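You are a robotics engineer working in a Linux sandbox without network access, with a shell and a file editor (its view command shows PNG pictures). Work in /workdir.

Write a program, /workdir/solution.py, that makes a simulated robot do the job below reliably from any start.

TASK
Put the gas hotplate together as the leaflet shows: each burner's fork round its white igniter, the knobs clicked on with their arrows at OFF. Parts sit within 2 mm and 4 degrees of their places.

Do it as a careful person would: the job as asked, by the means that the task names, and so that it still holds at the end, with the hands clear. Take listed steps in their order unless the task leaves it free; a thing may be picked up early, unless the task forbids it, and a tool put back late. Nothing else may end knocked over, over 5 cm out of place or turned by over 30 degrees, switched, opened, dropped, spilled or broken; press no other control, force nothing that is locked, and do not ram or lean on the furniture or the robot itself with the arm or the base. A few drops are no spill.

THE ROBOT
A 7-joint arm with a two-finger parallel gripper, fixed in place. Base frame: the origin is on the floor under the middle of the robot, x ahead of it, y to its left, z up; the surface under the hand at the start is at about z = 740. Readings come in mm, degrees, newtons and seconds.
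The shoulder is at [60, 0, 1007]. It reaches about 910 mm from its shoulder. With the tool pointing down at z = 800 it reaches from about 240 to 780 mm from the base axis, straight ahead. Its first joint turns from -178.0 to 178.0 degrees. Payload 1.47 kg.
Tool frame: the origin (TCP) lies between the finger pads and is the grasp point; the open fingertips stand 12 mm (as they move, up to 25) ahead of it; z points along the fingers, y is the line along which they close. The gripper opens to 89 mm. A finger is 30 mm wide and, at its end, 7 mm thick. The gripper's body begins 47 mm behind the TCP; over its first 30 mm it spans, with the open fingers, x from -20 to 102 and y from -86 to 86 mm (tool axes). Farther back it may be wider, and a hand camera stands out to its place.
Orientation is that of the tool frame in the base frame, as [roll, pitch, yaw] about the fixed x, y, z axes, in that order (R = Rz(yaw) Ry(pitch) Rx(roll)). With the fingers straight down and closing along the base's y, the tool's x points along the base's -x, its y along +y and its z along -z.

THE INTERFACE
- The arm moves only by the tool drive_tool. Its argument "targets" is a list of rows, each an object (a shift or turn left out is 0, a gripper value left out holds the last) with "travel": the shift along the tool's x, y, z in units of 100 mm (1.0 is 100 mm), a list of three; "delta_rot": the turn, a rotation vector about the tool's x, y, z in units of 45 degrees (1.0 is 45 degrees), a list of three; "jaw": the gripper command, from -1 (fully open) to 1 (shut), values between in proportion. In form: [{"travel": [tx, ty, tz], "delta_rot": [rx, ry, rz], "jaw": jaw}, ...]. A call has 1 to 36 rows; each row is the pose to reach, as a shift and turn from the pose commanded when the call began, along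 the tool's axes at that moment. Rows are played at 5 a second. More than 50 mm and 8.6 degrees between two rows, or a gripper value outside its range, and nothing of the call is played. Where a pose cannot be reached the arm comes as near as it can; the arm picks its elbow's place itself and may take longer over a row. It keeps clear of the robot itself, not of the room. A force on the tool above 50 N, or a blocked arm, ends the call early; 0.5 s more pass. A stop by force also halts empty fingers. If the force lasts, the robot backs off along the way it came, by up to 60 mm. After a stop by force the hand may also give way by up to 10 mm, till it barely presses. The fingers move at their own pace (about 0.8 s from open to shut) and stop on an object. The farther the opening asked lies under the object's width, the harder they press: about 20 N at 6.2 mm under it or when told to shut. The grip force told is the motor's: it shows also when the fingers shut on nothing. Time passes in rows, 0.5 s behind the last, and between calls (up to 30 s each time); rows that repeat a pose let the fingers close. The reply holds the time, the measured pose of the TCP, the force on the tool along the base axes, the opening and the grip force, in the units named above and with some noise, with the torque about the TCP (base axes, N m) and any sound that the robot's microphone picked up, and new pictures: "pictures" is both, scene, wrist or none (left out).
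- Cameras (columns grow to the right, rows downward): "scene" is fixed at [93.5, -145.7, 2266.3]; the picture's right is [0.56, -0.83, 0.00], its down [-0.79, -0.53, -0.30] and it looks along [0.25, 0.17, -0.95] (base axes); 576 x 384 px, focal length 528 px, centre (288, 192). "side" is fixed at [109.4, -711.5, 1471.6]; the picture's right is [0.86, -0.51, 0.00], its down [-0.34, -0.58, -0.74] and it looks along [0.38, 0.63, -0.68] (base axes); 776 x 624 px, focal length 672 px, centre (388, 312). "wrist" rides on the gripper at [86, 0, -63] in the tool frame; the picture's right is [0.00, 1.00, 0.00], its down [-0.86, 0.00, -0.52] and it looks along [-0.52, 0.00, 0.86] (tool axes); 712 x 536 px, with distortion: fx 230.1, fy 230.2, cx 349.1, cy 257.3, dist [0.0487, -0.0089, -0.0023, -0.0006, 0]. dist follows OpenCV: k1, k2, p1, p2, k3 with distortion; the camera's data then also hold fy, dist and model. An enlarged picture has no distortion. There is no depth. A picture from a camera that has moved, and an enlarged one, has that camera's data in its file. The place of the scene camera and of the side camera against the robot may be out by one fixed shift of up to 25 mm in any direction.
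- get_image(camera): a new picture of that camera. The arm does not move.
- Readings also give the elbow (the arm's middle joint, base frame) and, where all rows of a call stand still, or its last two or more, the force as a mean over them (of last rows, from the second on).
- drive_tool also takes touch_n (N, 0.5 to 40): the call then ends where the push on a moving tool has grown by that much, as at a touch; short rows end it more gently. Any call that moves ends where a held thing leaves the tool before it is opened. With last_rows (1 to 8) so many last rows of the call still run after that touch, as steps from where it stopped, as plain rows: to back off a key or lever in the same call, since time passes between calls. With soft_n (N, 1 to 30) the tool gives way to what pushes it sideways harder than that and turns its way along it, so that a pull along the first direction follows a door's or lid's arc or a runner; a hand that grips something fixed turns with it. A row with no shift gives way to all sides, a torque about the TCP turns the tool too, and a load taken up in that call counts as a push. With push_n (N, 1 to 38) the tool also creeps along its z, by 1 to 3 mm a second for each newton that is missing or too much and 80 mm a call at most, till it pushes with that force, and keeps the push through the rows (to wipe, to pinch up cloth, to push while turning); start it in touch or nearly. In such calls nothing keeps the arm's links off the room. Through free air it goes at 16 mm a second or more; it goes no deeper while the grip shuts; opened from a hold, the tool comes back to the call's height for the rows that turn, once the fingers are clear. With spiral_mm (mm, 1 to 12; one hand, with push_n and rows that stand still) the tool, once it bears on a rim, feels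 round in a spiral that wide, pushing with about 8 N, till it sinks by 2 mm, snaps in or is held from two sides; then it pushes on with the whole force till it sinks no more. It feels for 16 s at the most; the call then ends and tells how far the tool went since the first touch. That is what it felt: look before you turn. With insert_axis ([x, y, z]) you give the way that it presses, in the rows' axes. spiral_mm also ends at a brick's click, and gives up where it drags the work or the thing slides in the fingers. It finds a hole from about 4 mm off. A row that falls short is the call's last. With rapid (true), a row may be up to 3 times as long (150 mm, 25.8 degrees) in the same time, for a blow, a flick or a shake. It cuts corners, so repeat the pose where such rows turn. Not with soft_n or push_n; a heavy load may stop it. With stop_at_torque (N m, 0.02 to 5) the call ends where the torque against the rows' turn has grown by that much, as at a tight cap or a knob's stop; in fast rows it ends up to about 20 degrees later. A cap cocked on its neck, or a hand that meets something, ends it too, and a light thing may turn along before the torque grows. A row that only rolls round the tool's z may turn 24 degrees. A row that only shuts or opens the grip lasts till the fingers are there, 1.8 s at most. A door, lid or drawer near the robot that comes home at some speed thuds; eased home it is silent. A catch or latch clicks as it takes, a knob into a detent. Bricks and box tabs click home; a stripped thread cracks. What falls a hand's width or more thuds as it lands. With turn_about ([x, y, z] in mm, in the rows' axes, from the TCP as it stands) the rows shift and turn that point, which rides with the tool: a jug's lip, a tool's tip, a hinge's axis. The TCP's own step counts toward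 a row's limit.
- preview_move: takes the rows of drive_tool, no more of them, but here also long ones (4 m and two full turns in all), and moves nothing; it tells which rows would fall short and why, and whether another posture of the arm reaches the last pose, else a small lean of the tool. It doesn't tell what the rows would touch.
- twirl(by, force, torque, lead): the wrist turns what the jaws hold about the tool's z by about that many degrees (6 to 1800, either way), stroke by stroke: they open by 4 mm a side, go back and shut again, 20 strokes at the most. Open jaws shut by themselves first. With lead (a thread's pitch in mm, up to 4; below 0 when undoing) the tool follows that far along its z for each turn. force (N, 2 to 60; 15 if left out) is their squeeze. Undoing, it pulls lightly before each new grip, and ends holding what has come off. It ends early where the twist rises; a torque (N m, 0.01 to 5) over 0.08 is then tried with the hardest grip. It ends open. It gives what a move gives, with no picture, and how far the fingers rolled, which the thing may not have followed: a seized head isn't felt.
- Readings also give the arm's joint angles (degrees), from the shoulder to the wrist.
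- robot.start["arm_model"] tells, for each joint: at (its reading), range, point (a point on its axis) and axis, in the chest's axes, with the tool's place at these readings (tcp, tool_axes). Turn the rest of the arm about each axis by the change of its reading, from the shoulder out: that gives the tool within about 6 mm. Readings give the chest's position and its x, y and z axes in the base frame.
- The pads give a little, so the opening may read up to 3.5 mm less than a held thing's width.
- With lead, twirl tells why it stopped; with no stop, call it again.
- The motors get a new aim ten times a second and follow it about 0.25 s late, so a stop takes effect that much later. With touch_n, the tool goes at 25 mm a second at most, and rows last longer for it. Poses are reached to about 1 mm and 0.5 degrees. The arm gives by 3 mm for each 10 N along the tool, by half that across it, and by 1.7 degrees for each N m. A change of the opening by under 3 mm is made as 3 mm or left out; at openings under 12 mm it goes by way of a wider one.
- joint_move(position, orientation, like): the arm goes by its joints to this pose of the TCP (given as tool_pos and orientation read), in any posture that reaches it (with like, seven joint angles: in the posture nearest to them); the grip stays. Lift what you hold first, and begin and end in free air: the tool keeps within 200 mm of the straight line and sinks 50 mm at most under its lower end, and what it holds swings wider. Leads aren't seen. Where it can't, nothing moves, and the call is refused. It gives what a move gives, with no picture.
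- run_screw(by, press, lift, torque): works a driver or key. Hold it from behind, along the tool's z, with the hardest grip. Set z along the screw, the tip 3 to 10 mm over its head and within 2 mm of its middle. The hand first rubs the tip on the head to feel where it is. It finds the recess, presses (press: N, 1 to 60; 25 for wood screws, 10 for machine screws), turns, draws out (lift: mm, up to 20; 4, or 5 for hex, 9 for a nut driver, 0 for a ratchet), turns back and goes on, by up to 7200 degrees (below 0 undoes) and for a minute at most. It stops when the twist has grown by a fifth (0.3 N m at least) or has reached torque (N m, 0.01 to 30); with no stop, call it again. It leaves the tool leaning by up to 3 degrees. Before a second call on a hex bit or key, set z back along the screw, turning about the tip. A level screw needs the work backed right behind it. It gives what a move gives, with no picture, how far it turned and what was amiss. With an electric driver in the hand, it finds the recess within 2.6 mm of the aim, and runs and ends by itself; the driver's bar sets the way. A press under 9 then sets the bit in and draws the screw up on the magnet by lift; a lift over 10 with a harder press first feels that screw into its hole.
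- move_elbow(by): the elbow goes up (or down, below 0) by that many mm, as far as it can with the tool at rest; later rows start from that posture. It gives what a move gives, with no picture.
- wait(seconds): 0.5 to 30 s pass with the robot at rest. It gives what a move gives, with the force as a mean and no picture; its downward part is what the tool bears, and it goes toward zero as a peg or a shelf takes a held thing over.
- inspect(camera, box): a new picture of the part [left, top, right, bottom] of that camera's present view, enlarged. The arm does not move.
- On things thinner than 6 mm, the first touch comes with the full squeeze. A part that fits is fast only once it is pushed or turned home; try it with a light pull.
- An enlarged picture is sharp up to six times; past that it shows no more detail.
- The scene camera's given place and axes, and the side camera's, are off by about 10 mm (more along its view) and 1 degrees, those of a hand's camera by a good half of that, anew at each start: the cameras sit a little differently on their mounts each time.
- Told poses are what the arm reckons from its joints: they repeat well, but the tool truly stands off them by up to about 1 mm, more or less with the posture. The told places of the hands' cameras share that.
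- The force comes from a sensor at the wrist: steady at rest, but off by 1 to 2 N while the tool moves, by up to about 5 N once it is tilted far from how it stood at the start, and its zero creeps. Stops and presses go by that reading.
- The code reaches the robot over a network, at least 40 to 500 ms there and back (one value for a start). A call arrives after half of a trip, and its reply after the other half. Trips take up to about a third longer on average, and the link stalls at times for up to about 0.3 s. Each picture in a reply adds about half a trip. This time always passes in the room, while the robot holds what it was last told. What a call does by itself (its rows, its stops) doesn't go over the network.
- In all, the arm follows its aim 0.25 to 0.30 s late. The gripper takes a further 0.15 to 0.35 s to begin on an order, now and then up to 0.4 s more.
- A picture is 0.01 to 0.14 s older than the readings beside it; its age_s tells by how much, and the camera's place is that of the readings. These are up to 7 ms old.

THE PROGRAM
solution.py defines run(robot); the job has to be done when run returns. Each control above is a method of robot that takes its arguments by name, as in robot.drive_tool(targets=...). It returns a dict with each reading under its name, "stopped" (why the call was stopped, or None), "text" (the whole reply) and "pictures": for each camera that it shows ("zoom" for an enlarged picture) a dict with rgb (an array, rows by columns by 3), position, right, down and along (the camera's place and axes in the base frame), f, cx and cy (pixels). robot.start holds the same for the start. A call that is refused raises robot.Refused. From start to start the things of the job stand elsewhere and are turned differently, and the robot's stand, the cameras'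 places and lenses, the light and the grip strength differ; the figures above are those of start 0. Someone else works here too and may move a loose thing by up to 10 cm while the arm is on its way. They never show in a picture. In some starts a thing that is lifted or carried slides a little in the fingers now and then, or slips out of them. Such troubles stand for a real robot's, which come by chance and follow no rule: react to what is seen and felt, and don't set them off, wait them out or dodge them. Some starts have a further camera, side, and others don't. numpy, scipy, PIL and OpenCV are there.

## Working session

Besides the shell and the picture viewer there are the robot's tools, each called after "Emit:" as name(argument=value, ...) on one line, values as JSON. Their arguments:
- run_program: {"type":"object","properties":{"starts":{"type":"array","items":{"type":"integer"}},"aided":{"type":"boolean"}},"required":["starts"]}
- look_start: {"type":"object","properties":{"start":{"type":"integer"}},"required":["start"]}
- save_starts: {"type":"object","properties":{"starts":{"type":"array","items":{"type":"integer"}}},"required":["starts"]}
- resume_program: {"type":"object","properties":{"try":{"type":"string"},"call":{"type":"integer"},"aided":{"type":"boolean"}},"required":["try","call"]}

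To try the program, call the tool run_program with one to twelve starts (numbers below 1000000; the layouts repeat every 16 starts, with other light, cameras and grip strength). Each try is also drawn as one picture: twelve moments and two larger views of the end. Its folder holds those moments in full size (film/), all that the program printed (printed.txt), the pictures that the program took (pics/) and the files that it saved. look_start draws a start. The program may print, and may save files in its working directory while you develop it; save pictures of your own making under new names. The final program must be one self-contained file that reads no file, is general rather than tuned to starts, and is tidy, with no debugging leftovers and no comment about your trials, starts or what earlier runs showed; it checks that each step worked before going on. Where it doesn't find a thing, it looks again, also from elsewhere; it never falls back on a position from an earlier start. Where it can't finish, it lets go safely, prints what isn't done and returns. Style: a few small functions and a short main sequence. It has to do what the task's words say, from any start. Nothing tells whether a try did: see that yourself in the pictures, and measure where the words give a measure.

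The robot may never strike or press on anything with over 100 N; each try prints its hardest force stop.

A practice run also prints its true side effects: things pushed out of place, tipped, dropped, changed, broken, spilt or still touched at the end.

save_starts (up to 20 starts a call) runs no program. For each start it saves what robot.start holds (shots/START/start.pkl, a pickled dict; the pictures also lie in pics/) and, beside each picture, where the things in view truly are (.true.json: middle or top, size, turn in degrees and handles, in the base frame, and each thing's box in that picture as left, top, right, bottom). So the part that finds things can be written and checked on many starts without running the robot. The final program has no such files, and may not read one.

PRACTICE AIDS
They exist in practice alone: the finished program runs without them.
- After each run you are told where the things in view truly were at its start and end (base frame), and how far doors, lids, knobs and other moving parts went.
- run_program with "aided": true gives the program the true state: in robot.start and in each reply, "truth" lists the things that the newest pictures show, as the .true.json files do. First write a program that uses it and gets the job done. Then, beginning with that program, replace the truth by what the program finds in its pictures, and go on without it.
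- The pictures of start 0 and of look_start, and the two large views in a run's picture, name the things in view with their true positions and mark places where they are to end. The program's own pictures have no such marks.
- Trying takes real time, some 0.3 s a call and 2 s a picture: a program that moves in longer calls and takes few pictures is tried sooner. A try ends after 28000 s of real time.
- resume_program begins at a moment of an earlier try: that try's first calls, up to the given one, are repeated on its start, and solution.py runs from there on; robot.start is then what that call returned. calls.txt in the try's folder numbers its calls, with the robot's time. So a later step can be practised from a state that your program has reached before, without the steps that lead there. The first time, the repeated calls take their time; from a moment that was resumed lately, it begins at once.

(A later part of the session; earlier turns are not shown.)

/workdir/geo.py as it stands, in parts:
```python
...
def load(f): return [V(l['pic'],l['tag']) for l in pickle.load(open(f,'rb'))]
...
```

Emit:
run_program(starts=[1025,1026,1027,1028,1029,1030,1031,1032,1033,1034,1035,1036])

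```text
start 1025: the program ran to its end; ended at 889 s after 530 calls; force stops 0; side effects: none; picture: runs/049_start1025/film.png
truly, at the start (base frame, mm): hotplate base middle [428.0, 54.0, 789.0], turned -89.0 degrees; large drip ring middle [409.0, 417.0, 747.0], turned -94.0 degrees; large burner body middle [698.0, 254.0, 756.0], turned -77.0 degrees; large flame ring middle [723.0, 119.0, 748.0], turned -89.0 degrees; black ring cap middle [734.0, -19.0, 747.0], turned -3.0 degrees; inner flame crown middle [432.0, 553.0, 750.0], turned -74.0 degrees; inner burner disc middle [316.0, 598.0, 747.0], turned 27.0 degrees; large grate middle [700.0, 552.0, 774.0], turned -155.0 degrees; small drip ring middle [337.0, -276.0, 747.0], turned -91.0 degrees; small burner body middle [712.0, -134.0, 755.0], turned -66.0 degrees; small flame ring middle [715.0, -294.0, 748.0], turned -69.0 degrees; small burner disc middle [789.0, -393.0, 747.0], turned -169.0 degrees; small grate middle [539.0, -299.0, 774.0], turned -104.0 degrees; red gas knob middle [338.0, -448.0, 754.0], turned 173.0 degrees; red gas knob middle [476.0, -533.0, 754.0], turned 39.0 degrees; red gas knob middle [399.0, -471.0, 754.0], turned 15.0 degrees
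truly, at the end (base frame, mm): hotplate base middle [428.0, 54.0, 789.0], turned -89.0 degrees; large drip ring middle [455.0, 164.0, 807.0], turned -123.0 degrees; large burner body middle [449.0, 164.0, 822.0], turned -90.0 degrees; large flame ring middle [455.0, 164.0, 834.0], turned -79.0 degrees; black ring cap middle [455.0, 164.0, 843.0], turned 28.0 degrees; inner flame crown middle [455.0, 165.0, 836.0], turned -113.0 degrees; inner burner disc middle [455.0, 166.0, 847.0], turned -21.0 degrees; large grate middle [455.0, 164.0, 834.0], turned -179.0 degrees; small drip ring middle [457.0, -71.0, 807.0], turned -61.0 degrees; small burner body middle [452.0, -71.0, 821.0], turned -89.0 degrees; small flame ring middle [458.0, -71.0, 834.0], turned -58.0 degrees; small burner disc middle [458.0, -71.0, 843.0], turned -156.0 degrees; small grate middle [458.0, -71.0, 834.0], turned -89.0 degrees; red gas knob middle [303.0, 212.0, 817.0], turned -89.0 degrees; red gas knob middle [306.0, -73.0, 817.0], turned -90.0 degrees; red gas knob middle [304.0, 112.0, 817.0], turned -89.0 degrees
Trying again: the small grate is not where it should be
The hotplate is put together.

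start 1026: the program ran to its end; ended at 854 s after 493 calls; force stops 0; side effects: none; picture: runs/049_start1026/film.png
truly, at the start (base frame, mm): hotplate base middle [419.0, 110.0, 789.0], turned -89.0 degrees; large drip ring middle [457.0, 499.0, 747.0], turned -109.0 degrees; large burner body middle [706.0, 320.0, 756.0], turned -87.0 degrees; large flame ring middle [676.0, 198.0, 748.0], turned -98.0 degrees; black ring cap middle [686.0, -33.0, 747.0], turned -158.0 degrees; inner flame crown middle [408.0, 671.0, 750.0], turned -67.0 degrees; inner burner disc middle [301.0, 614.0, 747.0], turned -25.0 degrees; large grate middle [737.0, 534.0, 774.0], turned -121.0 degrees; small drip ring middle [348.0, -218.0, 747.0], turned -81.0 degrees; small burner body middle [723.0, -167.0, 755.0], turned -175.0 degrees; small flame ring middle [727.0, -333.0, 748.0], turned 114.0 degrees; small burner disc middle [515.0, -421.0, 747.0], turned 78.0 degrees; small grate middle [570.0, -232.0, 774.0], turned -87.0 degrees; red gas knob middle [311.0, -341.0, 754.0], turned -103.0 degrees; red gas knob middle [418.0, -437.0, 754.0], turned 29.0 degrees; red gas knob middle [429.0, -347.0, 754.0], turned 104.0 degrees
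truly, at the end (base frame, mm): hotplate base middle [419.0, 110.0, 789.0], turned -89.0 degrees; large drip ring middle [443.0, 220.0, 807.0], turned -127.0 degrees; large burner body middle [438.0, 221.0, 822.0], turned -89.0 degrees; large flame ring middle [443.0, 221.0, 834.0], turned -85.0 degrees; black ring cap middle [443.0, 221.0, 843.0], turned -126.0 degrees; inner flame crown middle [444.0, 221.0, 836.0], turned -116.0 degrees; inner burner disc middle [444.0, 221.0, 847.0], turned -63.0 degrees; large grate middle [443.0, 221.0, 834.0], turned -179.0 degrees; small drip ring middle [449.0, -13.0, 807.0], turned -39.0 degrees; small burner body middle [444.0, -14.0, 821.0], turned -88.0 degrees; small flame ring middle [450.0, -14.0, 834.0], turned 166.0 degrees; small burner disc middle [450.0, -14.0, 843.0], turned 120.0 degrees; small grate middle [450.0, -14.0, 834.0], turned -89.0 degrees; red gas knob middle [294.0, 167.0, 817.0], turned -88.0 degrees; red gas knob middle [298.0, -18.0, 817.0], turned -89.0 degrees; red gas knob middle [292.0, 267.0, 817.0], turned -89.0 degrees
The hotplate is put together.

start 1027: the program ran to its end; ended at 972 s after 506 calls; force stops 0; side effects: none; picture: runs/049_start1027/film.png
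truly, at the start (base frame, mm): hotplate base middle [436.0, 80.0, 789.0], turned -91.0 degrees; large drip ring middle [375.0, 462.0, 747.0], turned -120.0 degrees; large burner body middle [699.0, 301.0, 756.0], turned -67.0 degrees; large flame ring middle [687.0, 102.0, 748.0], turned -89.0 degrees; black ring cap middle [695.0, -30.0, 747.0], turned -85.0 degrees; inner flame crown middle [431.0, 628.0, 750.0], turned 170.0 degrees; inner burner disc middle [304.0, 662.0, 747.0], turned 22.0 degrees; large grate middle [648.0, 533.0, 774.0], turned -65.0 degrees; small drip ring middle [445.0, -269.0, 747.0], turned -91.0 degrees; small burner body middle [652.0, -290.0, 755.0], turned -97.0 degrees; small flame ring middle [751.0, -386.0, 748.0], turned 16.0 degrees; small burner disc middle [807.0, -119.0, 747.0], turned 161.0 degrees; small grate middle [589.0, -460.0, 774.0], turned -98.0 degrees; red gas knob middle [348.0, -395.0, 754.0], turned 71.0 degrees; red gas knob middle [356.0, -485.0, 754.0], turned 45.0 degrees; red gas knob middle [439.0, -383.0, 754.0], turned -42.0 degrees
truly, at the end (base frame, mm): hotplate base middle [436.0, 80.0, 789.0], turned -91.0 degrees; large drip ring middle [464.0, 189.0, 807.0], turned -140.0 degrees; large burner body middle [459.0, 190.0, 822.0], turned -92.0 degrees; large flame ring middle [465.0, 189.0, 834.0], turned -71.0 degrees; black ring cap middle [465.0, 190.0, 843.0], turned -56.0 degrees; inner flame crown middle [466.0, 189.0, 836.0], turned 138.0 degrees; inner burner disc middle [466.0, 190.0, 847.0], turned -20.0 degrees; large grate middle [465.0, 190.0, 834.0], turned -91.0 degrees; small drip ring middle [460.0, -45.0, 807.0], turned -62.0 degrees; small burner body middle [456.0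, -45.0, 821.0], turned -90.0 degrees; small flame ring middle [462.0, -45.0, 834.0], turned 74.0 degrees; small burner disc middle [461.0, -46.0, 843.0], turned 149.0 degrees; small grate middle [461.0, -45.0, 834.0], turned -91.0 degrees; red gas knob middle [313.0, 142.0, 817.0], turned -91.0 degrees; red gas knob middle [310.0, -43.0, 817.0], turned -91.0 degrees; red gas knob middle [315.0, 242.0, 817.0], turned -91.0 degrees
The hotplate is put together.

start 1028: the program ran to its end; ended at 894 s after 536 calls; force stops 0; side effects: none; picture: runs/049_start1028/film.png
truly, at the start (base frame, mm): hotplate base middle [439.0, 85.0, 789.0], turned -91.0 degrees; large drip ring middle [378.0, 445.0, 747.0], turned -77.0 degrees; large burner body middle [694.0, 253.0, 756.0], turned -65.0 degrees; large flame ring middle [701.0, 114.0, 748.0], turned -87.0 degrees; black ring cap middle [720.0, -60.0, 747.0], turned 88.0 degrees; inner flame crown middle [422.0, 663.0, 750.0], turned 89.0 degrees; inner burner disc middle [393.0, 590.0, 747.0], turned -91.0 degrees; large grate middle [672.0, 486.0, 774.0], turned -133.0 degrees; small drip ring middle [364.0, -250.0, 747.0], turned -108.0 degrees; small burner body middle [722.0, -280.0, 755.0], turned -34.0 degrees; small flame ring middle [804.0, -185.0, 748.0], turned -61.0 degrees; small burner disc middle [710.0, -411.0, 747.0], turned -5.0 degrees; small grate middle [558.0, -265.0, 774.0], turned -97.0 degrees; red gas knob middle [350.0, -389.0, 754.0], turned -178.0 degrees; red gas knob middle [377.0, -516.0, 754.0], turned 49.0 degrees; red gas knob middle [456.0, -444.0, 754.0], turned -26.0 degrees
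truly, at the end (base frame, mm): hotplate base middle [440.0, 85.0, 789.0], turned -91.0 degrees; large drip ring middle [468.0, 195.0, 807.0], turned -97.0 degrees; large burner body middle [462.0, 195.0, 822.0], turned -91.0 degrees; large flame ring middle [468.0, 195.0, 834.0], turned -78.0 degrees; black ring cap middle [468.0, 194.0, 843.0], turned 118.0 degrees; inner flame crown middle [468.0, 195.0, 836.0], turned 55.0 degrees; inner burner disc middle [468.0, 194.0, 847.0], turned -120.0 degrees; large grate middle [468.0, 195.0, 834.0], turned 179.0 degrees; small drip ring middle [465.0, -40.0, 807.0], turned -70.0 degrees; small burner body middle [460.0, -40.0, 821.0], turned -89.0 degrees; small flame ring middle [466.0, -40.0, 834.0], turned -91.0 degrees; small burner disc middle [466.0, -40.0, 843.0], turned -15.0 degrees; small grate middle [465.0, -40.0, 834.0], turned -90.0 degrees; red gas knob middle [315.0, -39.0, 817.0], turned -90.0 degrees; red gas knob middle [317.0, 146.0, 817.0], turned -91.0 degrees; red gas knob middle [318.0, 246.0, 817.0], turned -91.0 degrees
Trying again: the inner flame crown is not where it should be
The hotplate is put together.

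start 1029: the program ran to its end; ended at 1277 s after 662 calls; force stops 0; side effects: none; picture: runs/049_start1029/film.png
truly, at the start (base frame, mm): hotplate base middle [418.0, 79.0, 789.0], turned -92.0 degrees; large drip ring middle [365.0, 453.0, 747.0], turned 178.0 degrees; large burner body middle [699.0, 203.0, 756.0], turned -169.0 degrees; large flame ring middle [696.0, 52.0, 748.0], turned -100.0 degrees; black ring cap middle [718.0, -73.0, 747.0], turned -179.0 degrees; inner flame crown middle [451.0, 594.0, 750.0], turned 125.0 degrees; inner burner disc middle [328.0, 622.0, 747.0], turned -24.0 degrees; large grate middle [630.0, 487.0, 774.0], turned 118.0 degrees; small drip ring middle [382.0, -284.0, 747.0], turned -22.0 degrees; small burner body middle [847.0, -240.0, 755.0], turned 153.0 degrees; small flame ring middle [771.0, -371.0, 748.0], turned 70.0 degrees; small burner disc middle [638.0, -205.0, 747.0], turned 98.0 degrees; small grate middle [602.0, -396.0, 774.0], turned 57.0 degrees; red gas knob middle [309.0, -459.0, 754.0], turned 91.0 degrees; red gas knob middle [421.0, -513.0, 754.0], turned -165.0 degrees; red gas knob middle [372.0, -428.0, 754.0], turned 56.0 degrees
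truly, at the end (base frame, mm): hotplate base middle [418.0, 79.0, 789.0], turned -92.0 degrees; large drip ring middle [449.0, 188.0, 807.0], turned 146.0 degrees; large burner body middle [443.0, 188.0, 822.0], turned -90.0 degrees; large flame ring middle [449.0, 189.0, 834.0], turned -84.0 degrees; black ring cap middle [449.0, 188.0, 843.0], turned -150.0 degrees; inner flame crown middle [449.0, 189.0, 836.0], turned 95.0 degrees; inner burner disc middle [450.0, 188.0, 847.0], turned -69.0 degrees; large grate middle [449.0, 188.0, 834.0], turned 88.0 degrees; small drip ring middle [443.0, -46.0, 807.0], turned 5.0 degrees; small burner body middle [437.0, -46.0, 821.0], turned -93.0 degrees; small flame ring middle [443.0, -46.0, 834.0], turned 129.0 degrees; small burner disc middle [443.0, -47.0, 843.0], turned 107.0 degrees; small grate middle [443.0, -46.0, 834.0], turned 88.0 degrees; red gas knob middle [291.0, -42.0, 817.0], turned -92.0 degrees; red gas knob middle [296.0, 142.0, 817.0], turned -92.0 degrees; red gas knob middle [299.0, 242.0, 817.0], turned -92.0 degrees
The hotplate is put together.

start 1030: the program ran to its end; ended at 1033 s after 646 calls; force stops 0; side effects: none; picture: runs/049_start1030/film.png
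truly, at the start (base frame, mm): hotplate base middle [425.0, 22.0, 789.0], turned -88.0 degrees; large drip ring middle [360.0, 376.0, 747.0], turned -91.0 degrees; large burner body middle [724.0, 208.0, 756.0], turned 118.0 degrees; large flame ring middle [669.0, 71.0, 748.0], turned -91.0 degrees; black ring cap middle [725.0, -76.0, 747.0], turned -125.0 degrees; inner flame crown middle [535.0, 560.0, 750.0], turned 15.0 degrees; inner burner disc middle [384.0, 575.0, 747.0], turned 157.0 degrees; large grate middle [634.0, 406.0, 774.0], turned -175.0 degrees; small drip ring middle [328.0, -322.0, 747.0], turned -102.0 degrees; small burner body middle [677.0, -252.0, 755.0], turned -111.0 degrees; small flame ring middle [458.0, -306.0, 748.0], turned -13.0 degrees; small burner disc middle [823.0, -329.0, 747.0], turned -126.0 degrees; small grate middle [614.0, -469.0, 774.0], turned -1.0 degrees; red gas knob middle [364.0, -458.0, 754.0], turned -37.0 degrees; red gas knob middle [385.0, -525.0, 754.0], turned -46.0 degrees; red gas knob middle [451.0, -439.0, 754.0], turned -115.0 degrees
truly, at the end (base frame, mm): hotplate base middle [425.0, 22.0, 789.0], turned -88.0 degrees; large drip ring middle [449.0, 133.0, 807.0], turned -119.0 degrees; large burner body middle [443.0, 133.0, 822.0], turned -89.0 degrees; large flame ring middle [449.0, 134.0, 834.0], turned -80.0 degrees; black ring cap middle [450.0, 133.0, 843.0], turned -103.0 degrees; inner flame crown middle [449.0, 134.0, 836.0], turned 5.0 degrees; inner burner disc middle [450.0, 133.0, 847.0], turned 118.0 degrees; large grate middle [449.0, 134.0, 834.0], turned -178.0 degrees; small drip ring middle [456.0, -102.0, 807.0], turned -71.0 degrees; small burner body middle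 [450.0, -102.0, 821.0], turned -89.0 degrees; small flame ring middle [456.0, -101.0, 834.0], turned 9.0 degrees; small burner disc middle [456.0, -102.0, 843.0], turned -124.0 degrees; small grate middle [456.0, -102.0, 834.0], turned 2.0 degrees; red gas knob middle [300.0, 79.0, 817.0], turned -89.0 degrees; red gas knob middle [305.0, -106.0, 817.0], turned -89.0 degrees; red gas knob middle [297.0, 179.0, 817.0], turned -89.0 degrees
Trying again: the red gas knob is not where it should be
The hotplate is put together.

start 1031: the program ran to its end; ended at 782 s after 478 calls; force stops 0; side effects: none; picture: runs/049_start1031/film.png
truly, at the start (base frame, mm): hotplate base middle [446.0, 70.0, 789.0], turned -90.0 degrees; large drip ring middle [387.0, 418.0, 747.0], turned -88.0 degrees; large burner body middle [719.0, 216.0, 756.0], turned -72.0 degrees; large flame ring middle [716.0, 71.0, 748.0], turned -176.0 degrees; black ring cap middle [745.0, -53.0, 747.0], turned -86.0 degrees; inner flame crown middle [323.0, 631.0, 750.0], turned 63.0 degrees; inner burner disc middle [437.0, 578.0, 747.0], turned -140.0 degrees; large grate middle [679.0, 540.0, 774.0], turned 68.0 degrees; small drip ring middle [360.0, -275.0, 747.0], turned -1.0 degrees; small burner body middle [712.0, -168.0, 755.0], turned 96.0 degrees; small flame ring middle [855.0, -232.0, 748.0], turned -48.0 degrees; small burner disc middle [720.0, -313.0, 747.0], turned 151.0 degrees; small grate middle [562.0, -332.0, 774.0], turned -84.0 degrees; red gas knob middle [436.0, -524.0, 754.0], turned 40.0 degrees; red gas knob middle [350.0, -467.0, 754.0], turned 25.0 degrees; red gas knob middle [498.0, -509.0, 754.0], turned -31.0 degrees
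truly, at the end (base frame, mm): hotplate base middle [446.0, 70.0, 789.0], turned -90.0 degrees; large drip ring middle [473.0, 180.0, 807.0], turned -118.0 degrees; large burner body middle [467.0, 180.0, 822.0], turned -90.0 degrees; large flame ring middle [473.0, 180.0, 834.0], turned -157.0 degrees; black ring cap middle [473.0, 180.0, 843.0], turned -78.0 degrees; inner flame crown middle [473.0, 179.0, 836.0], turned 9.0 degrees; inner burner disc middle [473.0, 180.0, 847.0], turned 176.0 degrees; large grate middle [473.0, 180.0, 834.0], turned 0.0 degrees; small drip ring middle [473.0, -55.0, 807.0], turned 29.0 degrees; small burner body middle [467.0, -55.0, 821.0], turned -90.0 degrees; small flame ring middle [473.0, -55.0, 834.0], turned -38.0 degrees; small burner disc middle [474.0, -55.0, 843.0], turned 170.0 degrees; small grate middle [473.0, -55.0, 834.0], turned -90.0 degrees; red gas knob middle [322.0, -55.0, 817.0], turned -90.0 degrees; red gas knob middle [322.0, 230.0, 817.0], turned -90.0 degrees; red gas knob middle [322.0, 130.0, 817.0], turned -90.0 degrees
The hotplate is put together.

start 1032: the program ran to its end; ended at 970 s after 597 calls; force stops 0; side effects: none; picture: runs/049_start1032/film.png
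truly, at the start (base frame, mm): hotplate base middle [421.0, 23.0, 789.0], turned -92.0 degrees; large drip ring middle [400.0, 424.0, 747.0], turned 22.0 degrees; large burner body middle [735.0, 212.0, 756.0], turned -82.0 degrees; large flame ring middle [678.0, 77.0, 748.0], turned -96.0 degrees; black ring cap middle [748.0, -57.0, 747.0], turned -95.0 degrees; inner flame crown middle [375.0, 588.0, 750.0], turned 161.0 degrees; inner burner disc middle [298.0, 590.0, 747.0], turned 171.0 degrees; large grate middle [657.0, 398.0, 774.0], turned 96.0 degrees; small drip ring middle [375.0, -317.0, 747.0], turned -1.0 degrees; small burner body middle [677.0, -211.0, 755.0], turned -113.0 degrees; small flame ring middle [829.0, -216.0, 748.0], turned 140.0 degrees; small burner disc middle [725.0, -315.0, 747.0], turned -113.0 degrees; small grate middle [581.0, -483.0, 774.0], turned -90.0 degrees; red gas knob middle [348.0, -471.0, 754.0], turned 179.0 degrees; red gas knob middle [459.0, -527.0, 754.0], turned -159.0 degrees; red gas knob middle [499.0, -352.0, 754.0], turned 18.0 degrees
truly, at the end (base frame, mm): hotplate base middle [421.0, 23.0, 789.0], turned -92.0 degrees; large drip ring middle [453.0, 132.0, 807.0], turned -9.0 degrees; large burner body middle [447.0, 132.0, 822.0], turned -92.0 degrees; large flame ring middle [452.0, 131.0, 834.0], turned -131.0 degrees; black ring cap middle [452.0, 132.0, 843.0], turned -87.0 degrees; inner flame crown middle [453.0, 131.0, 836.0], turned 117.0 degrees; inner burner disc middle [453.0, 131.0, 847.0], turned 118.0 degrees; large grate middle [453.0, 132.0, 834.0], turned 88.0 degrees; small drip ring middle [445.0, -103.0, 807.0], turned 26.0 degrees; small burner body middle [440.0,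 -103.0, 821.0], turned -91.0 degrees; small flame ring middle [445.0, -103.0, 834.0], turned 107.0 degrees; small burner disc middle [445.0, -103.0, 843.0], turned -80.0 degrees; small grate middle [445.0, -103.0, 834.0], turned -92.0 degrees; red gas knob middle [303.0, 186.0, 817.0], turned -92.0 degrees; red gas knob middle [300.0, 86.0, 817.0], turned -91.0 degrees; red gas knob middle [294.0, -99.0, 817.0], turned -92.0 degrees
Trying again: the arm did not get to its goal: stopped in row 7: the held thing left the tool; the commanded pose is now the measured one
Trying again: the fingers did not close on the large flame ring
The hotplate is put together.

start 1033: the program ran to its end; ended at 1228 s after 586 calls; force stops 0; side effects: none; picture: runs/049_start1033/film.png
truly, at the start (base frame, mm): hotplate base middle [445.0, 70.0, 789.0], turned -90.0 degrees; large drip ring middle [352.0, 416.0, 747.0], turned -82.0 degrees; large burner body middle [720.0, 271.0, 756.0], turned -15.0 degrees; large flame ring middle [690.0, 126.0, 748.0], turned -82.0 degrees; black ring cap middle [709.0, -16.0, 747.0], turned -151.0 degrees; inner flame crown middle [440.0, 592.0, 750.0], turned -121.0 degrees; inner burner disc middle [340.0, 660.0, 747.0], turned -62.0 degrees; large grate middle [734.0, 475.0, 774.0], turned -98.0 degrees; small drip ring middle [342.0, -268.0, 747.0], turned -82.0 degrees; small burner body middle [746.0, -226.0, 755.0], turned 145.0 degrees; small flame ring middle [853.0, -227.0, 748.0], turned -143.0 degrees; small burner disc middle [691.0, -417.0, 747.0], turned -90.0 degrees; small grate middle [542.0, -275.0, 774.0], turned -87.0 degrees; red gas knob middle [385.0, -390.0, 754.0], turned -90.0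 degrees; red gas knob middle [323.0, -495.0, 754.0], turned 162.0 degrees; red gas knob middle [420.0, -513.0, 754.0], turned 130.0 degrees
truly, at the end (base frame, mm): hotplate base middle [445.0, 70.0, 789.0], turned -90.0 degrees; large drip ring middle [474.0, 180.0, 807.0], turned -122.0 degrees; large burner body middle [467.0, 181.0, 822.0], turned -89.0 degrees; large flame ring middle [473.0, 180.0, 834.0], turned -71.0 degrees; black ring cap middle [473.0, 181.0, 843.0], turned -121.0 degrees; inner flame crown middle [473.0, 181.0, 836.0], turned -161.0 degrees; inner burner disc middle [473.0, 180.0, 847.0], turned -111.0 degrees; large grate middle [472.0, 181.0, 834.0], turned 180.0 degrees; small drip ring middle [473.0, -54.0, 807.0], turned -51.0 degrees; small burner body middle [467.0, -55.0, 821.0], turned -91.0 degrees; small flame ring middle [473.0, -55.0, 834.0], turned -87.0 degrees; small burner disc middle [473.0, -55.0, 843.0], turned -50.0 degrees; small grate middle [473.0, -55.0, 834.0], turned -90.0 degrees; red gas knob middle [322.0, 230.0, 817.0], turned -89.0 degrees; red gas knob middle [322.0, -55.0, 817.0], turned -90.0 degrees; red gas knob middle [322.0, 130.0, 817.0], turned -90.0 degrees
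Trying again: the small flame ring is not where it should be
The hotplate is put together.

start 1034: the program ran to its end; ended at 1476 s after 924 calls; force stops 0; side effects: none; picture: runs/049_start1034/film.png
truly, at the start (base frame, mm): hotplate base middle [445.0, 70.0, 789.0], turned -90.0 degrees; large drip ring middle [362.0, 451.0, 747.0], turned 104.0 degrees; large burner body middle [721.0, 265.0, 756.0], turned -51.0 degrees; large flame ring middle [711.0, 101.0, 748.0], turned -86.0 degrees; black ring cap middle [698.0, -44.0, 747.0], turned -80.0 degrees; inner flame crown middle [415.0, 654.0, 750.0], turned -40.0 degrees; inner burner disc middle [523.0, 340.0, 747.0], turned 57.0 degrees; large grate middle [698.0, 489.0, 774.0], turned 18.0 degrees; small drip ring middle [352.0, -270.0, 747.0], turned -89.0 degrees; small burner body middle [684.0, -166.0, 755.0], turned -34.0 degrees; small flame ring middle [755.0, -267.0, 748.0], turned 80.0 degrees; small burner disc middle [796.0, -414.0, 747.0], turned -62.0 degrees; small grate middle [561.0, -343.0, 774.0], turned 126.0 degrees; red gas knob middle [311.0, -458.0, 754.0], turned -2.0 degrees; red gas knob middle [286.0, -402.0, 754.0], turned 132.0 degrees; red gas knob middle [405.0, -509.0, 754.0], turned -133.0 degrees
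truly, at the end (base frame, mm): hotplate base middle [445.0, 70.0, 789.0], turned -90.0 degrees; large drip ring middle [474.0, 180.0, 807.0], turned 63.0 degrees; large burner body middle [467.0, 180.0, 822.0], turned -89.0 degrees; large flame ring middle [473.0, 180.0, 834.0], turned -69.0 degrees; black ring cap middle [473.0, 181.0, 843.0], turned -51.0 degrees; inner flame crown middle [473.0, 180.0, 836.0], turned -62.0 degrees; inner burner disc middle [473.0, 180.0, 847.0], turned -3.0 degrees; large grate middle [473.0, 180.0, 834.0], turned 0.0 degrees; small drip ring middle [473.0, -54.0, 807.0], turned -60.0 degrees; small burner body middle [468.0, -55.0, 821.0], turned -91.0 degrees; small flame ring middle [474.0, -55.0, 834.0], turned 69.0 degrees; small burner disc middle [474.0, -55.0, 843.0], turned -83.0 degrees; small grate middle [473.0, -55.0, 834.0], turned -90.0 degrees; red gas knob middle [322.0, -55.0, 817.0], turned -90.0 degrees; red gas knob middle [322.0, 230.0, 817.0], turned -90.0 degrees; red gas knob middle [322.0, 130.0, 817.0], turned -90.0 degrees
Trying again: the fingers did not close on the inner flame crown
Trying again: the arm did not get to its goal: stopped in row 8: the held thing left the tool; the commanded pose is now the measured one
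The hotplate is put together.

start 1035: the program ran to its end; ended at 909 s after 545 calls; force stops 0; side effects: none; picture: runs/049_start1035/film.png
truly, at the start (base frame, mm): hotplate base middle [446.0, -30.0, 789.0], turned -90.0 degrees; large drip ring middle [310.0, 346.0, 747.0], turned -86.0 degrees; large burner body middle [719.0, 179.0, 756.0], turned -78.0 degrees; large flame ring middle [699.0, 33.0, 748.0], turned -84.0 degrees; black ring cap middle [693.0, -134.0, 747.0], turned -111.0 degrees; inner flame crown middle [300.0, 489.0, 750.0], turned -115.0 degrees; inner burner disc middle [523.0, 254.0, 747.0], turned 71.0 degrees; large grate middle [587.0, 426.0, 774.0], turned 10.0 degrees; small drip ring middle [357.0, -378.0, 747.0], turned -72.0 degrees; small burner body middle [696.0, -260.0, 755.0], turned -95.0 degrees; small flame ring middle [799.0, -424.0, 748.0], turned 83.0 degrees; small burner disc middle [710.0, -396.0, 747.0], turned 162.0 degrees; small grate middle [547.0, -373.0, 774.0], turned 90.0 degrees; red gas knob middle [374.0, -516.0, 754.0], turned 95.0 degrees; red gas knob middle [526.0, -497.0, 754.0], turned 22.0 degrees; red gas knob middle [437.0, -567.0, 754.0], turned -127.0 degrees
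truly, at the end (base frame, mm): hotplate base middle [446.0, -30.0, 789.0], turned -90.0 degrees; large drip ring middle [474.0, 81.0, 807.0], turned -125.0 degrees; large burner body middle [467.0, 80.0, 822.0], turned -90.0 degrees; large flame ring middle [472.0, 80.0, 834.0], turned -74.0 degrees; black ring cap middle [472.0, 80.0, 843.0], turned -82.0 degrees; inner flame crown middle [473.0, 79.0, 836.0], turned -165.0 degrees; inner burner disc middle [473.0, 80.0, 847.0], turned 11.0 degrees; large grate middle [473.0, 80.0, 834.0], turned 0.0 degrees; small drip ring middle [473.0, -154.0, 807.0], turned -41.0 degrees; small burner body middle [467.0, -155.0, 821.0], turned -89.0 degrees; small flame ring middle [473.0, -154.0, 834.0], turned 85.0 degrees; small burner disc middle [473.0, -155.0, 843.0], turned -158.0 degrees; small grate middle [473.0, -154.0, 834.0], turned 90.0 degrees; red gas knob middle [322.0, 130.0, 817.0], turned -90.0 degrees; red gas knob middle [322.0, -155.0, 817.0], turned -90.0 degrees; red gas knob middle [322.0, 30.0, 817.0], turned -90.0 degrees
The hotplate is put together.

start 1036: the program ran to its end; ended at 911 s after 556 calls; force stops 0; side effects: none; picture: runs/049_start1036/film.png
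truly, at the start (base frame, mm): hotplate base middle [428.0, 57.0, 789.0], turned -87.0 degrees; large drip ring middle [391.0, 428.0, 747.0], turned -70.0 degrees; large burner body middle [693.0, 252.0, 756.0], turned -90.0 degrees; large flame ring middle [692.0, 108.0, 748.0], turned -172.0 degrees; black ring cap middle [673.0, -19.0, 747.0], turned -91.0 degrees; inner flame crown middle [407.0, 588.0, 750.0], turned -172.0 degrees; inner burner disc middle [338.0, 591.0, 747.0], turned -149.0 degrees; large grate middle [680.0, 478.0, 774.0], turned 21.0 degrees; small drip ring middle [392.0, -266.0, 747.0], turned 1.0 degrees; small burner body middle [723.0, -134.0, 755.0], turned 76.0 degrees; small flame ring middle [618.0, -480.0, 748.0], turned 97.0 degrees; small burner disc middle [822.0, -283.0, 747.0], turned 119.0 degrees; small grate middle [625.0, -292.0, 774.0], turned -96.0 degrees; red gas knob middle [276.0, -507.0, 754.0], turned -20.0 degrees; red gas knob middle [354.0, -427.0, 754.0], turned -75.0 degrees; red gas knob middle [431.0, -443.0, 754.0], turned 28.0 degrees
truly, at the end (base frame, mm): hotplate base middle [428.0, 57.0, 789.0], turned -87.0 degrees; large drip ring middle [449.0, 169.0, 807.0], turned -96.0 degrees; large burner body middle [443.0, 168.0, 822.0], turned -86.0 degrees; large flame ring middle [448.0, 168.0, 834.0], turned -147.0 degrees; black ring cap middle [449.0, 169.0, 843.0], turned -58.0 degrees; inner flame crown middle [449.0, 168.0, 836.0], turned 149.0 degrees; inner burner disc middle [449.0, 169.0, 847.0], turned 175.0 degrees; large grate middle [449.0, 169.0, 834.0], turned 3.0 degrees; small drip ring middle [462.0, -66.0, 807.0], turned 34.0 degrees; small burner body middle [457.0, -67.0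, 821.0], turned -87.0 degrees; small burner disc middle [463.0, -65.0, 843.0], turned 74.0 degrees; small grate middle [464.0, -66.0, 834.0], turned -87.0 degrees; red gas knob middle [312.0, -75.0, 817.0], turned -86.0 degrees; red gas knob middle [301.0, 110.0, 817.0], turned -86.0 degrees; red gas knob middle [295.0, 209.0, 817.0], turned -86.0 degrees
Trying again: the arm did not get to its goal: stopped in row 8: the held thing left the tool; the commanded pose is now the measured one
The hotplate is put together.
```

View /workdir/runs/049_start1036/film.png

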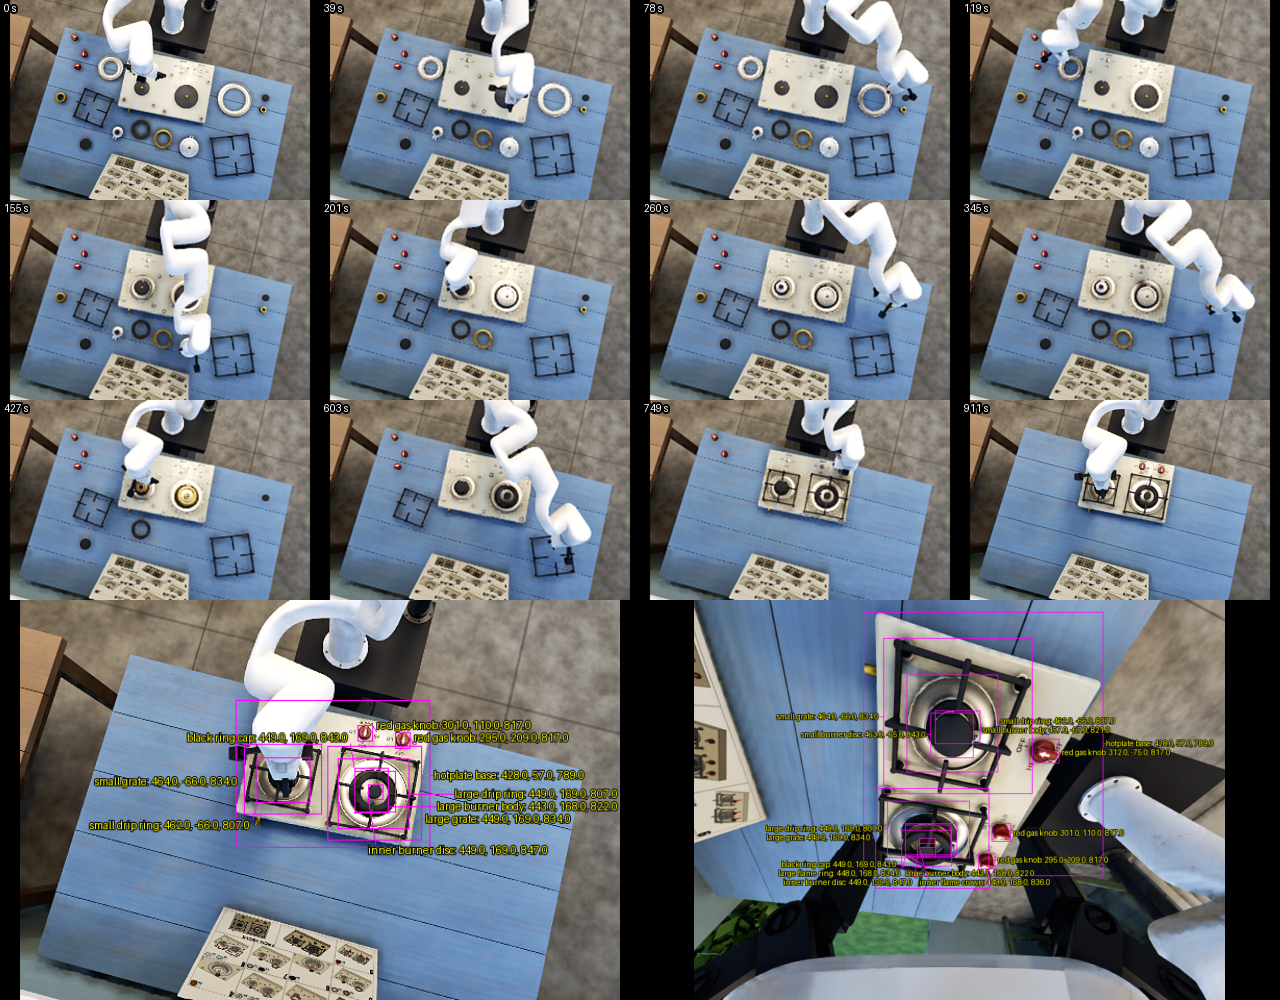

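```bash
cd /workdir; ls runs/049_start1036 runs/049_start1036/film; ls runs/049_start1036/pics | wc -l; ls runs/049_start1036/pics | tail -8; ls runs/049_start1025/pics | tail -4; cat t60.py; cat t48.py
```

```text
runs/049_start1036:
calls.txt
film
film.png
pics
printed.txt
solution.py

runs/049_start1036/film:
00_0s.png
01_39s.png
02_78s.png
03_119s.png
04_155s.png
05_201s.png
06_260s.png
07_345s.png
08_427s.png
09_603s.png
10_749s.png
11_911s.png
620
598_zoom.json
598_zoom.png
599_zoom.json
599_zoom.png
600_zoom.json
600_zoom.png
601_zoom.json
601_zoom.png
575_zoom.json
575_zoom.png
576_zoom.json
576_zoom.png
# offline: measure the visible parts of a try without logs, from its stored pictures
from dev import *
L0=pickle.load(open('runs/035_start267/log.pkl','rb'))[0]
def views_of(d):
    eye=FakeEye(L0['told']); eye.table_colour=np.array([90.,115,150]); out=[]
    for f in sorted(glob.glob(d+'/pics/*_zoom.json'),key=lambda f:int(f.split('/')[-1].split('_')[0])):
        p=json.load(open(f)); p['file']=f[:-5]+'.png'; out.append(p)
    return eye,out
def mk(eye,p):
    p=dict(p,rgb=cv2.imread(p['file'])[...,::-1]); eye.arm.pose=told_pose(p)@inv(eye.told_mount); return View(p,eye)
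def aim(p,base,z):
    im=cv2.imread(p['file']); c=told_pose(p); r=c[:3,:3]@[(im.shape[1]/2-p['cx'])/p['f'],(im.shape[0]/2-p['cy'])/p['f'],1]
    return apply(inv(base),[c[:3,3]+r*(base[2,3]+z-c[2,3])/r[2]])[0,:2]
if __name__=='__main__':
  for d in sys.argv[1:]:
    d=glob.glob('runs/'+d)[0]; eye,P=views_of(d)
    base=find_hotplate([mk(eye,p) for p in P[:5]],800); base,q=calibrate(eye,[mk(eye,p) for p in P[5:11]],base)
    job=types.SimpleNamespace(base=base); parts=leaflet_parts(); print(d,len(P),'q %.2f'%q)
    sock=[min(norm(aim(p,base,0)-s) for s in SOCKETS)<14 and p['f']>500 for p in P]
    for k in range(11,len(P)-4):
        if sock[k] or not all(sock[k+1:k+5]): continue
        for idx in (7,8,9):
            part=parts[idx]; a=aim(P[k],base,part.seat[2]+7); v=None
            if norm(a-part.seat[:2])>16: continue
            v=mk(eye,P[k]); size=v.rgb.shape[0]/v.focal*norm(v.camera[:3,3]-(base@frame(*part.seat))[:3,3])/2
            if abs(size-(part.radii[1]+16)*1.1)>11: continue
            sockets=sorted(SOCKETS,key=lambda at:norm(np.subtract(at,part.seat[:2])))[:4]
            b,q=fit(FITTING_EDGES,[mk(eye,p) for p in P[k+1:k+5]],base,(2,2,1,0,0,0.5),frame(*np.mean(sockets,axis=0)))
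            pose,q2=fit(part.shape,[v],b@frame(*part.seat),(1.5,1.5,1.5,2,2,0))
            if q2>0.4: print('  ',P[k]['file'][-12:-9],part.name,'q %.2f %.2f'%(q,q2),(inv(b)@pose)[:3,3]-part.seat)
# true hotplate pose from knobs + middle; seat errors of the program; final errors of parts
from dev import *
from scipy.optimize import least_squares
MID=(110,-27.4)
def true_base(T,guess):
    hp=[t for t in T if 'hotplate' in t['name']][0]; kn=[t for t in T if 'knob' in t['name'] and abs(t['centre'][2]-817)<1.5]
    src=[MID]; dst=[hp['centre'][:2]]
    for t in kn:
        l=apply(inv(guess),[t['centre']])[0,:2]; s=min(STEMS,key=lambda s:norm(l-s))
        if norm(l-s)<6: src.append(s); dst.append(t['centre'][:2])
    if len(src)<4: return None
    src=np.c_[src,np.zeros(len(src))]
    f=lambda v:(apply(frame(v[0],v[1],800,0,0,v[2]),src)[:,:2]-dst).ravel()
    r=least_squares(f,[*guess[:2,3],heading(guess)]); return frame(r.x[0],r.x[1],800,0,0,r.x[2])
def last_truth(V):
    return max((v.log['truth'] for v in V[-8:] if v.log['truth']),key=len)
if __name__=='__main__':
  for d in sorted(sum([glob.glob(f'runs/{r}_*') for r in sys.argv[1:]],[])):
    L=pickle.load(open(d+'/log.pkl','rb')); T=max((l['truth'] for l in L[-10:][::-1] if l['truth']),key=len)
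    b0=[l['base'] for l in L if l['base'] is not None][0]; b1=L[-1]['base']
    tb=true_base(T,b1)
    if tb is None: print(d,'no knobs'); continue
    def err(b): return (apply(inv(tb)@b,[(0,0,0),(235,0,0)])[:,:2]-[(0,0),(235,0)])
    E=[]
    for t in T:
        if 'hotplate' in t['name'] or 'knob' in t['name']: continue
        l=apply(inv(tb),[t['centre']])[0,:2]+(0,6.05*('body' in t['name'])); l-=(235*(l[0]>117),0); E.append((norm(l),t['name']))
    E.sort(reverse=True)
    print(d[5:],'yaw %5.2f'%wrap(heading(b0)-heading(tb)),err(b0).ravel().round(1),*(['->',err(b1).ravel().round(1)] if not np.allclose(b0,b1) else []),' worst',', '.join('%.1f %s'%e for e in E[:2]))
```

```bash
cd /workdir; export OMP_NUM_THREADS=1 OPENBLAS_NUM_THREADS=1; sed -i "s#runs/035_start267/log.pkl#runs/042_start297/log.pkl#" t60.py; timeout 500 python t60.py 049_start1025 2>&1 | tail -30
python - <<'E'
import glob,json,cv2,numpy as np
out=[]
for f in sorted(glob.glob('/workdir/runs/049_start1036/pics/*_zoom.json'),key=lambda f:int(f.split('/')[-1].split('_')[0])):
    n=int(f.split('/')[-1].split('_')[0])
    if n<400: continue
    p=json.load(open(f)); d=np.array([463,-66,834.])-p['position']; R=np.array([p['right'],p['down'],p['along']]); l=R@d
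    if l[2]<=0: continue
    u=p['cx']+p['f']*l[0]/l[2]; v=p['cy']+p['f']*l[1]/l[2]; im=cv2.imread(f[:-5]+'.png'); r=45*p['f']/l[2]
    if r<u<im.shape[1]-r and r<v<im.shape[0]-r:
        el=np.degrees(np.arctan2(np.hypot(*d[:2]),-d[2])); out.append((n,el,r,im[int(v-r):int(v+r),int(u-r):int(u+r)]))
print([(n,round(e),round(r)) for n,e,r,_ in out])
best=sorted(out,key=lambda o:-o[1]*min(o[2],120))[:3]; print([b[0] for b in best])
cv2.imwrite('/workdir/v/ring1036.png',np.hstack([cv2.resize(b[3],(360,360)) for b in best]))
E
```

```text
runs/049_start1025 286 q 0.98
   239 small burner disc q 0.82 0.89 [ 0.18  0.44 -0.34]
   258 inner burner disc q 0.80 0.97 [-0.86  0.02 -0.59]
   283 small burner disc q 0.82 0.89 [ 0.18  0.4  -0.35]
   364 inner burner disc q 0.63 0.96 [-0.99 -0.03 -0.75]
   395 small burner disc q 0.80 0.89 [ 0.21  0.47 -0.33]
   536 inner burner disc q 0.61 0.96 [-0.96  0.   -0.76]
   566 small burner disc q 0.65 0.90 [ 0.19  0.44 -0.59]
[(436, 73, 60), (438, 11, 57), (444, 17, 91), (451, 18, 89), (457, 18, 90), (573, 20, 145), (579, 16, 243), (585, 17, 91), (591, 18, 89), (597, 18, 90)]
[436, 573, 579]
```

View /workdir/v/ring1036.png

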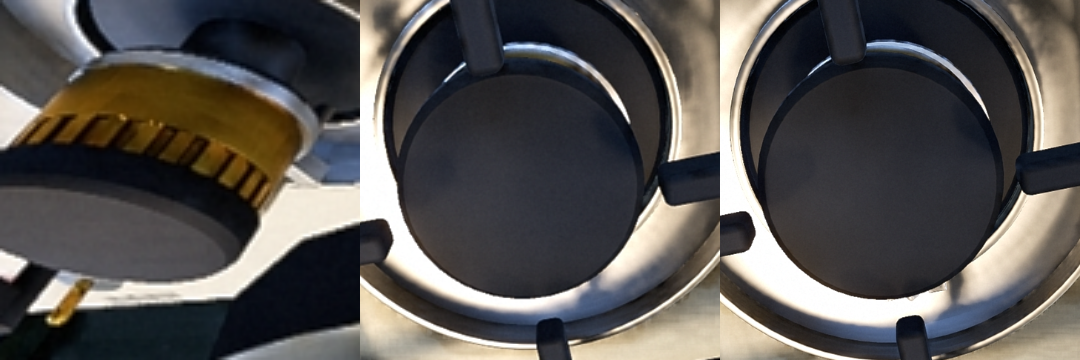

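```bash
cd /workdir; cat > t62.py <<'E'
import numpy as np
from scipy.optimize import least_squares
# hotplate(x,y,turn) | Ldrip, Lbody(x,y,t), Lflame, cap, crown, disc, Lgrate(t), Sdrip, Sbody(t), Sflame, Sdisc, Sgrate(t), knobs(t)x3
D={
1025:"428 54 -89|455 164|449 164 -90|455 164|455 164|455 165|455 166|455 164 -179|457 -71|452 -71 -89|458 -71|458 -71|458 -71 -89|303 212 -89|306 -73 -90|304 112 -89",
1026:"419 110 -89|443 220|438 221 -89|443 221|443 221|444 221|444 221|443 221 -179|449 -13|444 -14 -88|450 -14|450 -14|450 -14 -89|294 167 -88|298 -18 -89|292 267 -89",
1027:"436 80 -91|464 189|459 190 -92|465 189|465 190|466 189|466 190|465 190 -91|460 -45|456 -45 -90|462 -45|461 -46|461 -45 -91|313 142 -91|310 -43 -91|315 242 -91",
1028:"440 85 -91|468 195|462 195 -91|468 195|468 194|468 195|468 194|468 195 179|465 -40|460 -40 -89|466 -40|466 -40|465 -40 -90|315 -39 -90|317 146 -91|318 246 -91",
1029:"418 79 -92|449 188|443 188 -90|449 189|449 188|449 189|450 188|449 188 88|443 -46|437 -46 -93|443 -46|443 -47|443 -46 88|291 -42 -92|296 142 -92|299 242 -92",
1030:"425 22 -88|449 133|443 133 -89|449 134|450 133|449 134|450 133|449 134 -178|456 -102|450 -102 -89|456 -101|456 -102|456 -102 2|300 79 -89|305 -106 -89|297 179 -89",
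1031:"446 70 -90|473 180|467 180 -90|473 180|473 180|473 179|473 180|473 180 0|473 -55|467 -55 -90|473 -55|474 -55|473 -55 -90|322 -55 -90|322 230 -90|322 130 -90",
1032:"421 23 -92|453 132|447 132 -92|452 131|452 132|453 131|453 131|453 132 88|445 -103|440 -103 -91|445 -103|445 -103|445 -103 -92|303 186 -92|300 86 -91|294 -99 -92",
1033:"445 70 -90|474 180|467 181 -89|473 180|473 181|473 181|473 180|472 181 180|473 -54|467 -55 -91|473 -55|473 -55|473 -55 -90|322 230 -89|322 -55 -90|322 130 -90",
1034:"445 70 -90|474 180|467 180 -89|473 180|473 181|473 180|473 180|473 180 0|473 -54|468 -55 -91|474 -55|474 -55|473 -55 -90|322 -55 -90|322 230 -90|322 130 -90",
1035:"446 -30 -90|474 81|467 80 -90|472 80|472 80|473 79|473 80|473 80 0|473 -154|467 -155 -89|473 -154|473 -155|473 -154 90|322 130 -90|322 -155 -90|322 30 -90",
1036:"428 57 -87|449 169|443 168 -86|448 168|449 169|449 168|449 169|449 169 3|462 -66|457 -67 -87|nan nan|463 -65|464 -66 -87|312 -75 -86|301 110 -86|295 209 -86"}
N="Ldrip Lbody Lflame cap crown disc Lgrate Sdrip Sbody Sflame Sdisc Sgrate k k k".split()
ST=np.array([(-50,-151),(50,-151),(235,-151.)])
R=lambda a:np.array([[np.cos(a),-np.sin(a)],[np.sin(a),np.cos(a)]])
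for s,t in D.items():
    r=[np.array(x.split(),float) for x in t.split('|')]; h=r[0]; a=np.radians(h[2]); o=h[:2]-R(a)@(110,-27.4)
    src=[(110,-27.4)]+[ST[np.linalg.norm(ST-R(-a)@(k[:2]-o),axis=1).argmin()] for k in r[-3:]]; dst=[h[:2]]+[k[:2] for k in r[-3:]]
    v=least_squares(lambda v:(np.array(src)@R(v[2]).T+v[:2]-dst).ravel(),[*o,a]).x
    E=[];A=[]
    for n,p in zip(N,r[1:]):
        l=R(-v[2])@(p[:2]-v[:2])+(0,6.05*('body' in n)); seat=ST[np.linalg.norm(ST-l,axis=1).argmin()] if n=='k' else (235*(n[0]=='S'),0)
        if np.isfinite(l).all(): E.append((np.linalg.norm(l-seat),n))
        if len(p)>2: P=90 if 'grate' in n else 360; A.append((abs((p[2]-np.degrees(v[2])+P/2)%P-P/2),n))
    print(s,', '.join('%.1f mm %s'%e for e in sorted(E)[::-1][:2]),'| %.1f deg %s'%max(A))
E
python t62.py; cmp solution.py runs/049_start1025/solution.py && echo same; cat runs/049_*/printed.txt | sort | uniq -c
```

```text
1025 2.2 mm disc, 1.3 mm crown | 0.7 deg k
1026 1.6 mm Sdrip, 1.2 mm Sbody | 0.7 deg k
1027 1.2 mm Sdrip, 1.1 mm Ldrip | 1.0 deg Lbody
1028 1.2 mm Sgrate, 1.2 mm Sdrip | 1.6 deg Sbody
1029 1.6 mm disc, 1.3 mm Sgrate | 1.6 deg Lbody
1030 1.1 mm crown, 1.1 mm Lgrate | 0.6 deg k
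1031 1.0 mm crown, 0.9 mm Sdisc | 0.0 deg Sgrate
1032 1.0 mm Sbody, 1.0 mm disc | 0.7 deg k
1033 1.4 mm Lgrate, 1.1 mm Ldrip | 1.0 deg k
1034 1.2 mm Sbody, 1.2 mm Sflame | 1.0 deg Lbody
1035 1.3 mm Ldrip, 1.1 mm cap | 1.0 deg Sbody
1036 1.3 mm Sgrate, 1.1 mm Sdisc | 0.6 deg k
same
     12 The hotplate is put together.
      1 Trying again: the arm did not get to its goal: stopped in row 7: the held thing left the tool; the commanded pose is now the measured one
      2 Trying again: the arm did not get to its goal: stopped in row 8: the held thing left the tool; the commanded pose is now the measured one
      1 Trying again: the fingers did not close on the inner flame crown
      1 Trying again: the fingers did not close on the large flame ring
      1 Trying again: the inner flame crown is not where it should be
      1 Trying again: the red gas knob is not where it should be
      1 Trying again: the small flame ring is not where it should be
      1 Trying again: the small grate is not where it should be
```

View /workdir/runs/049_start1034/film.png

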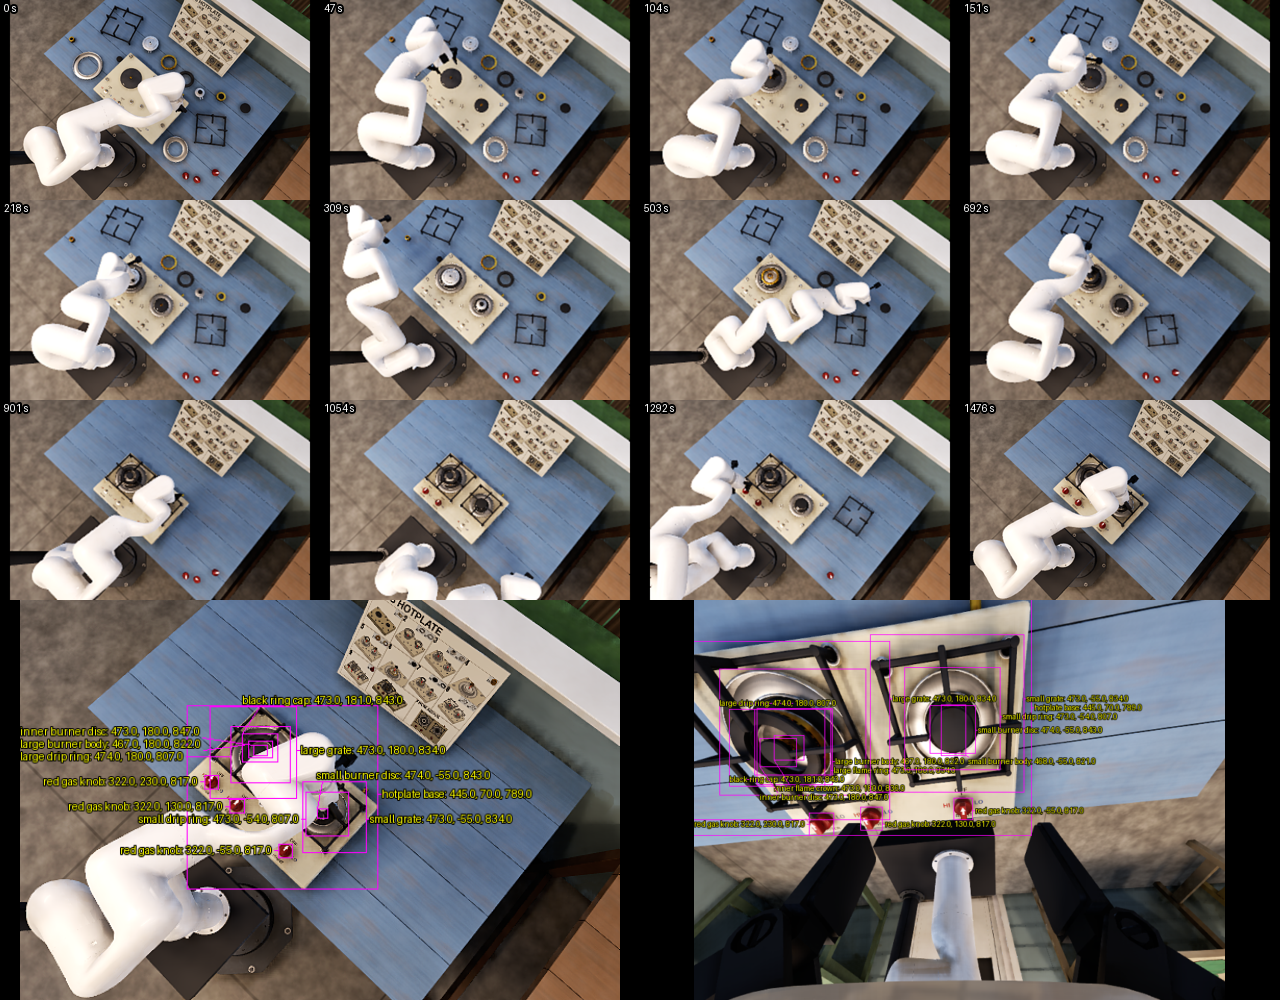

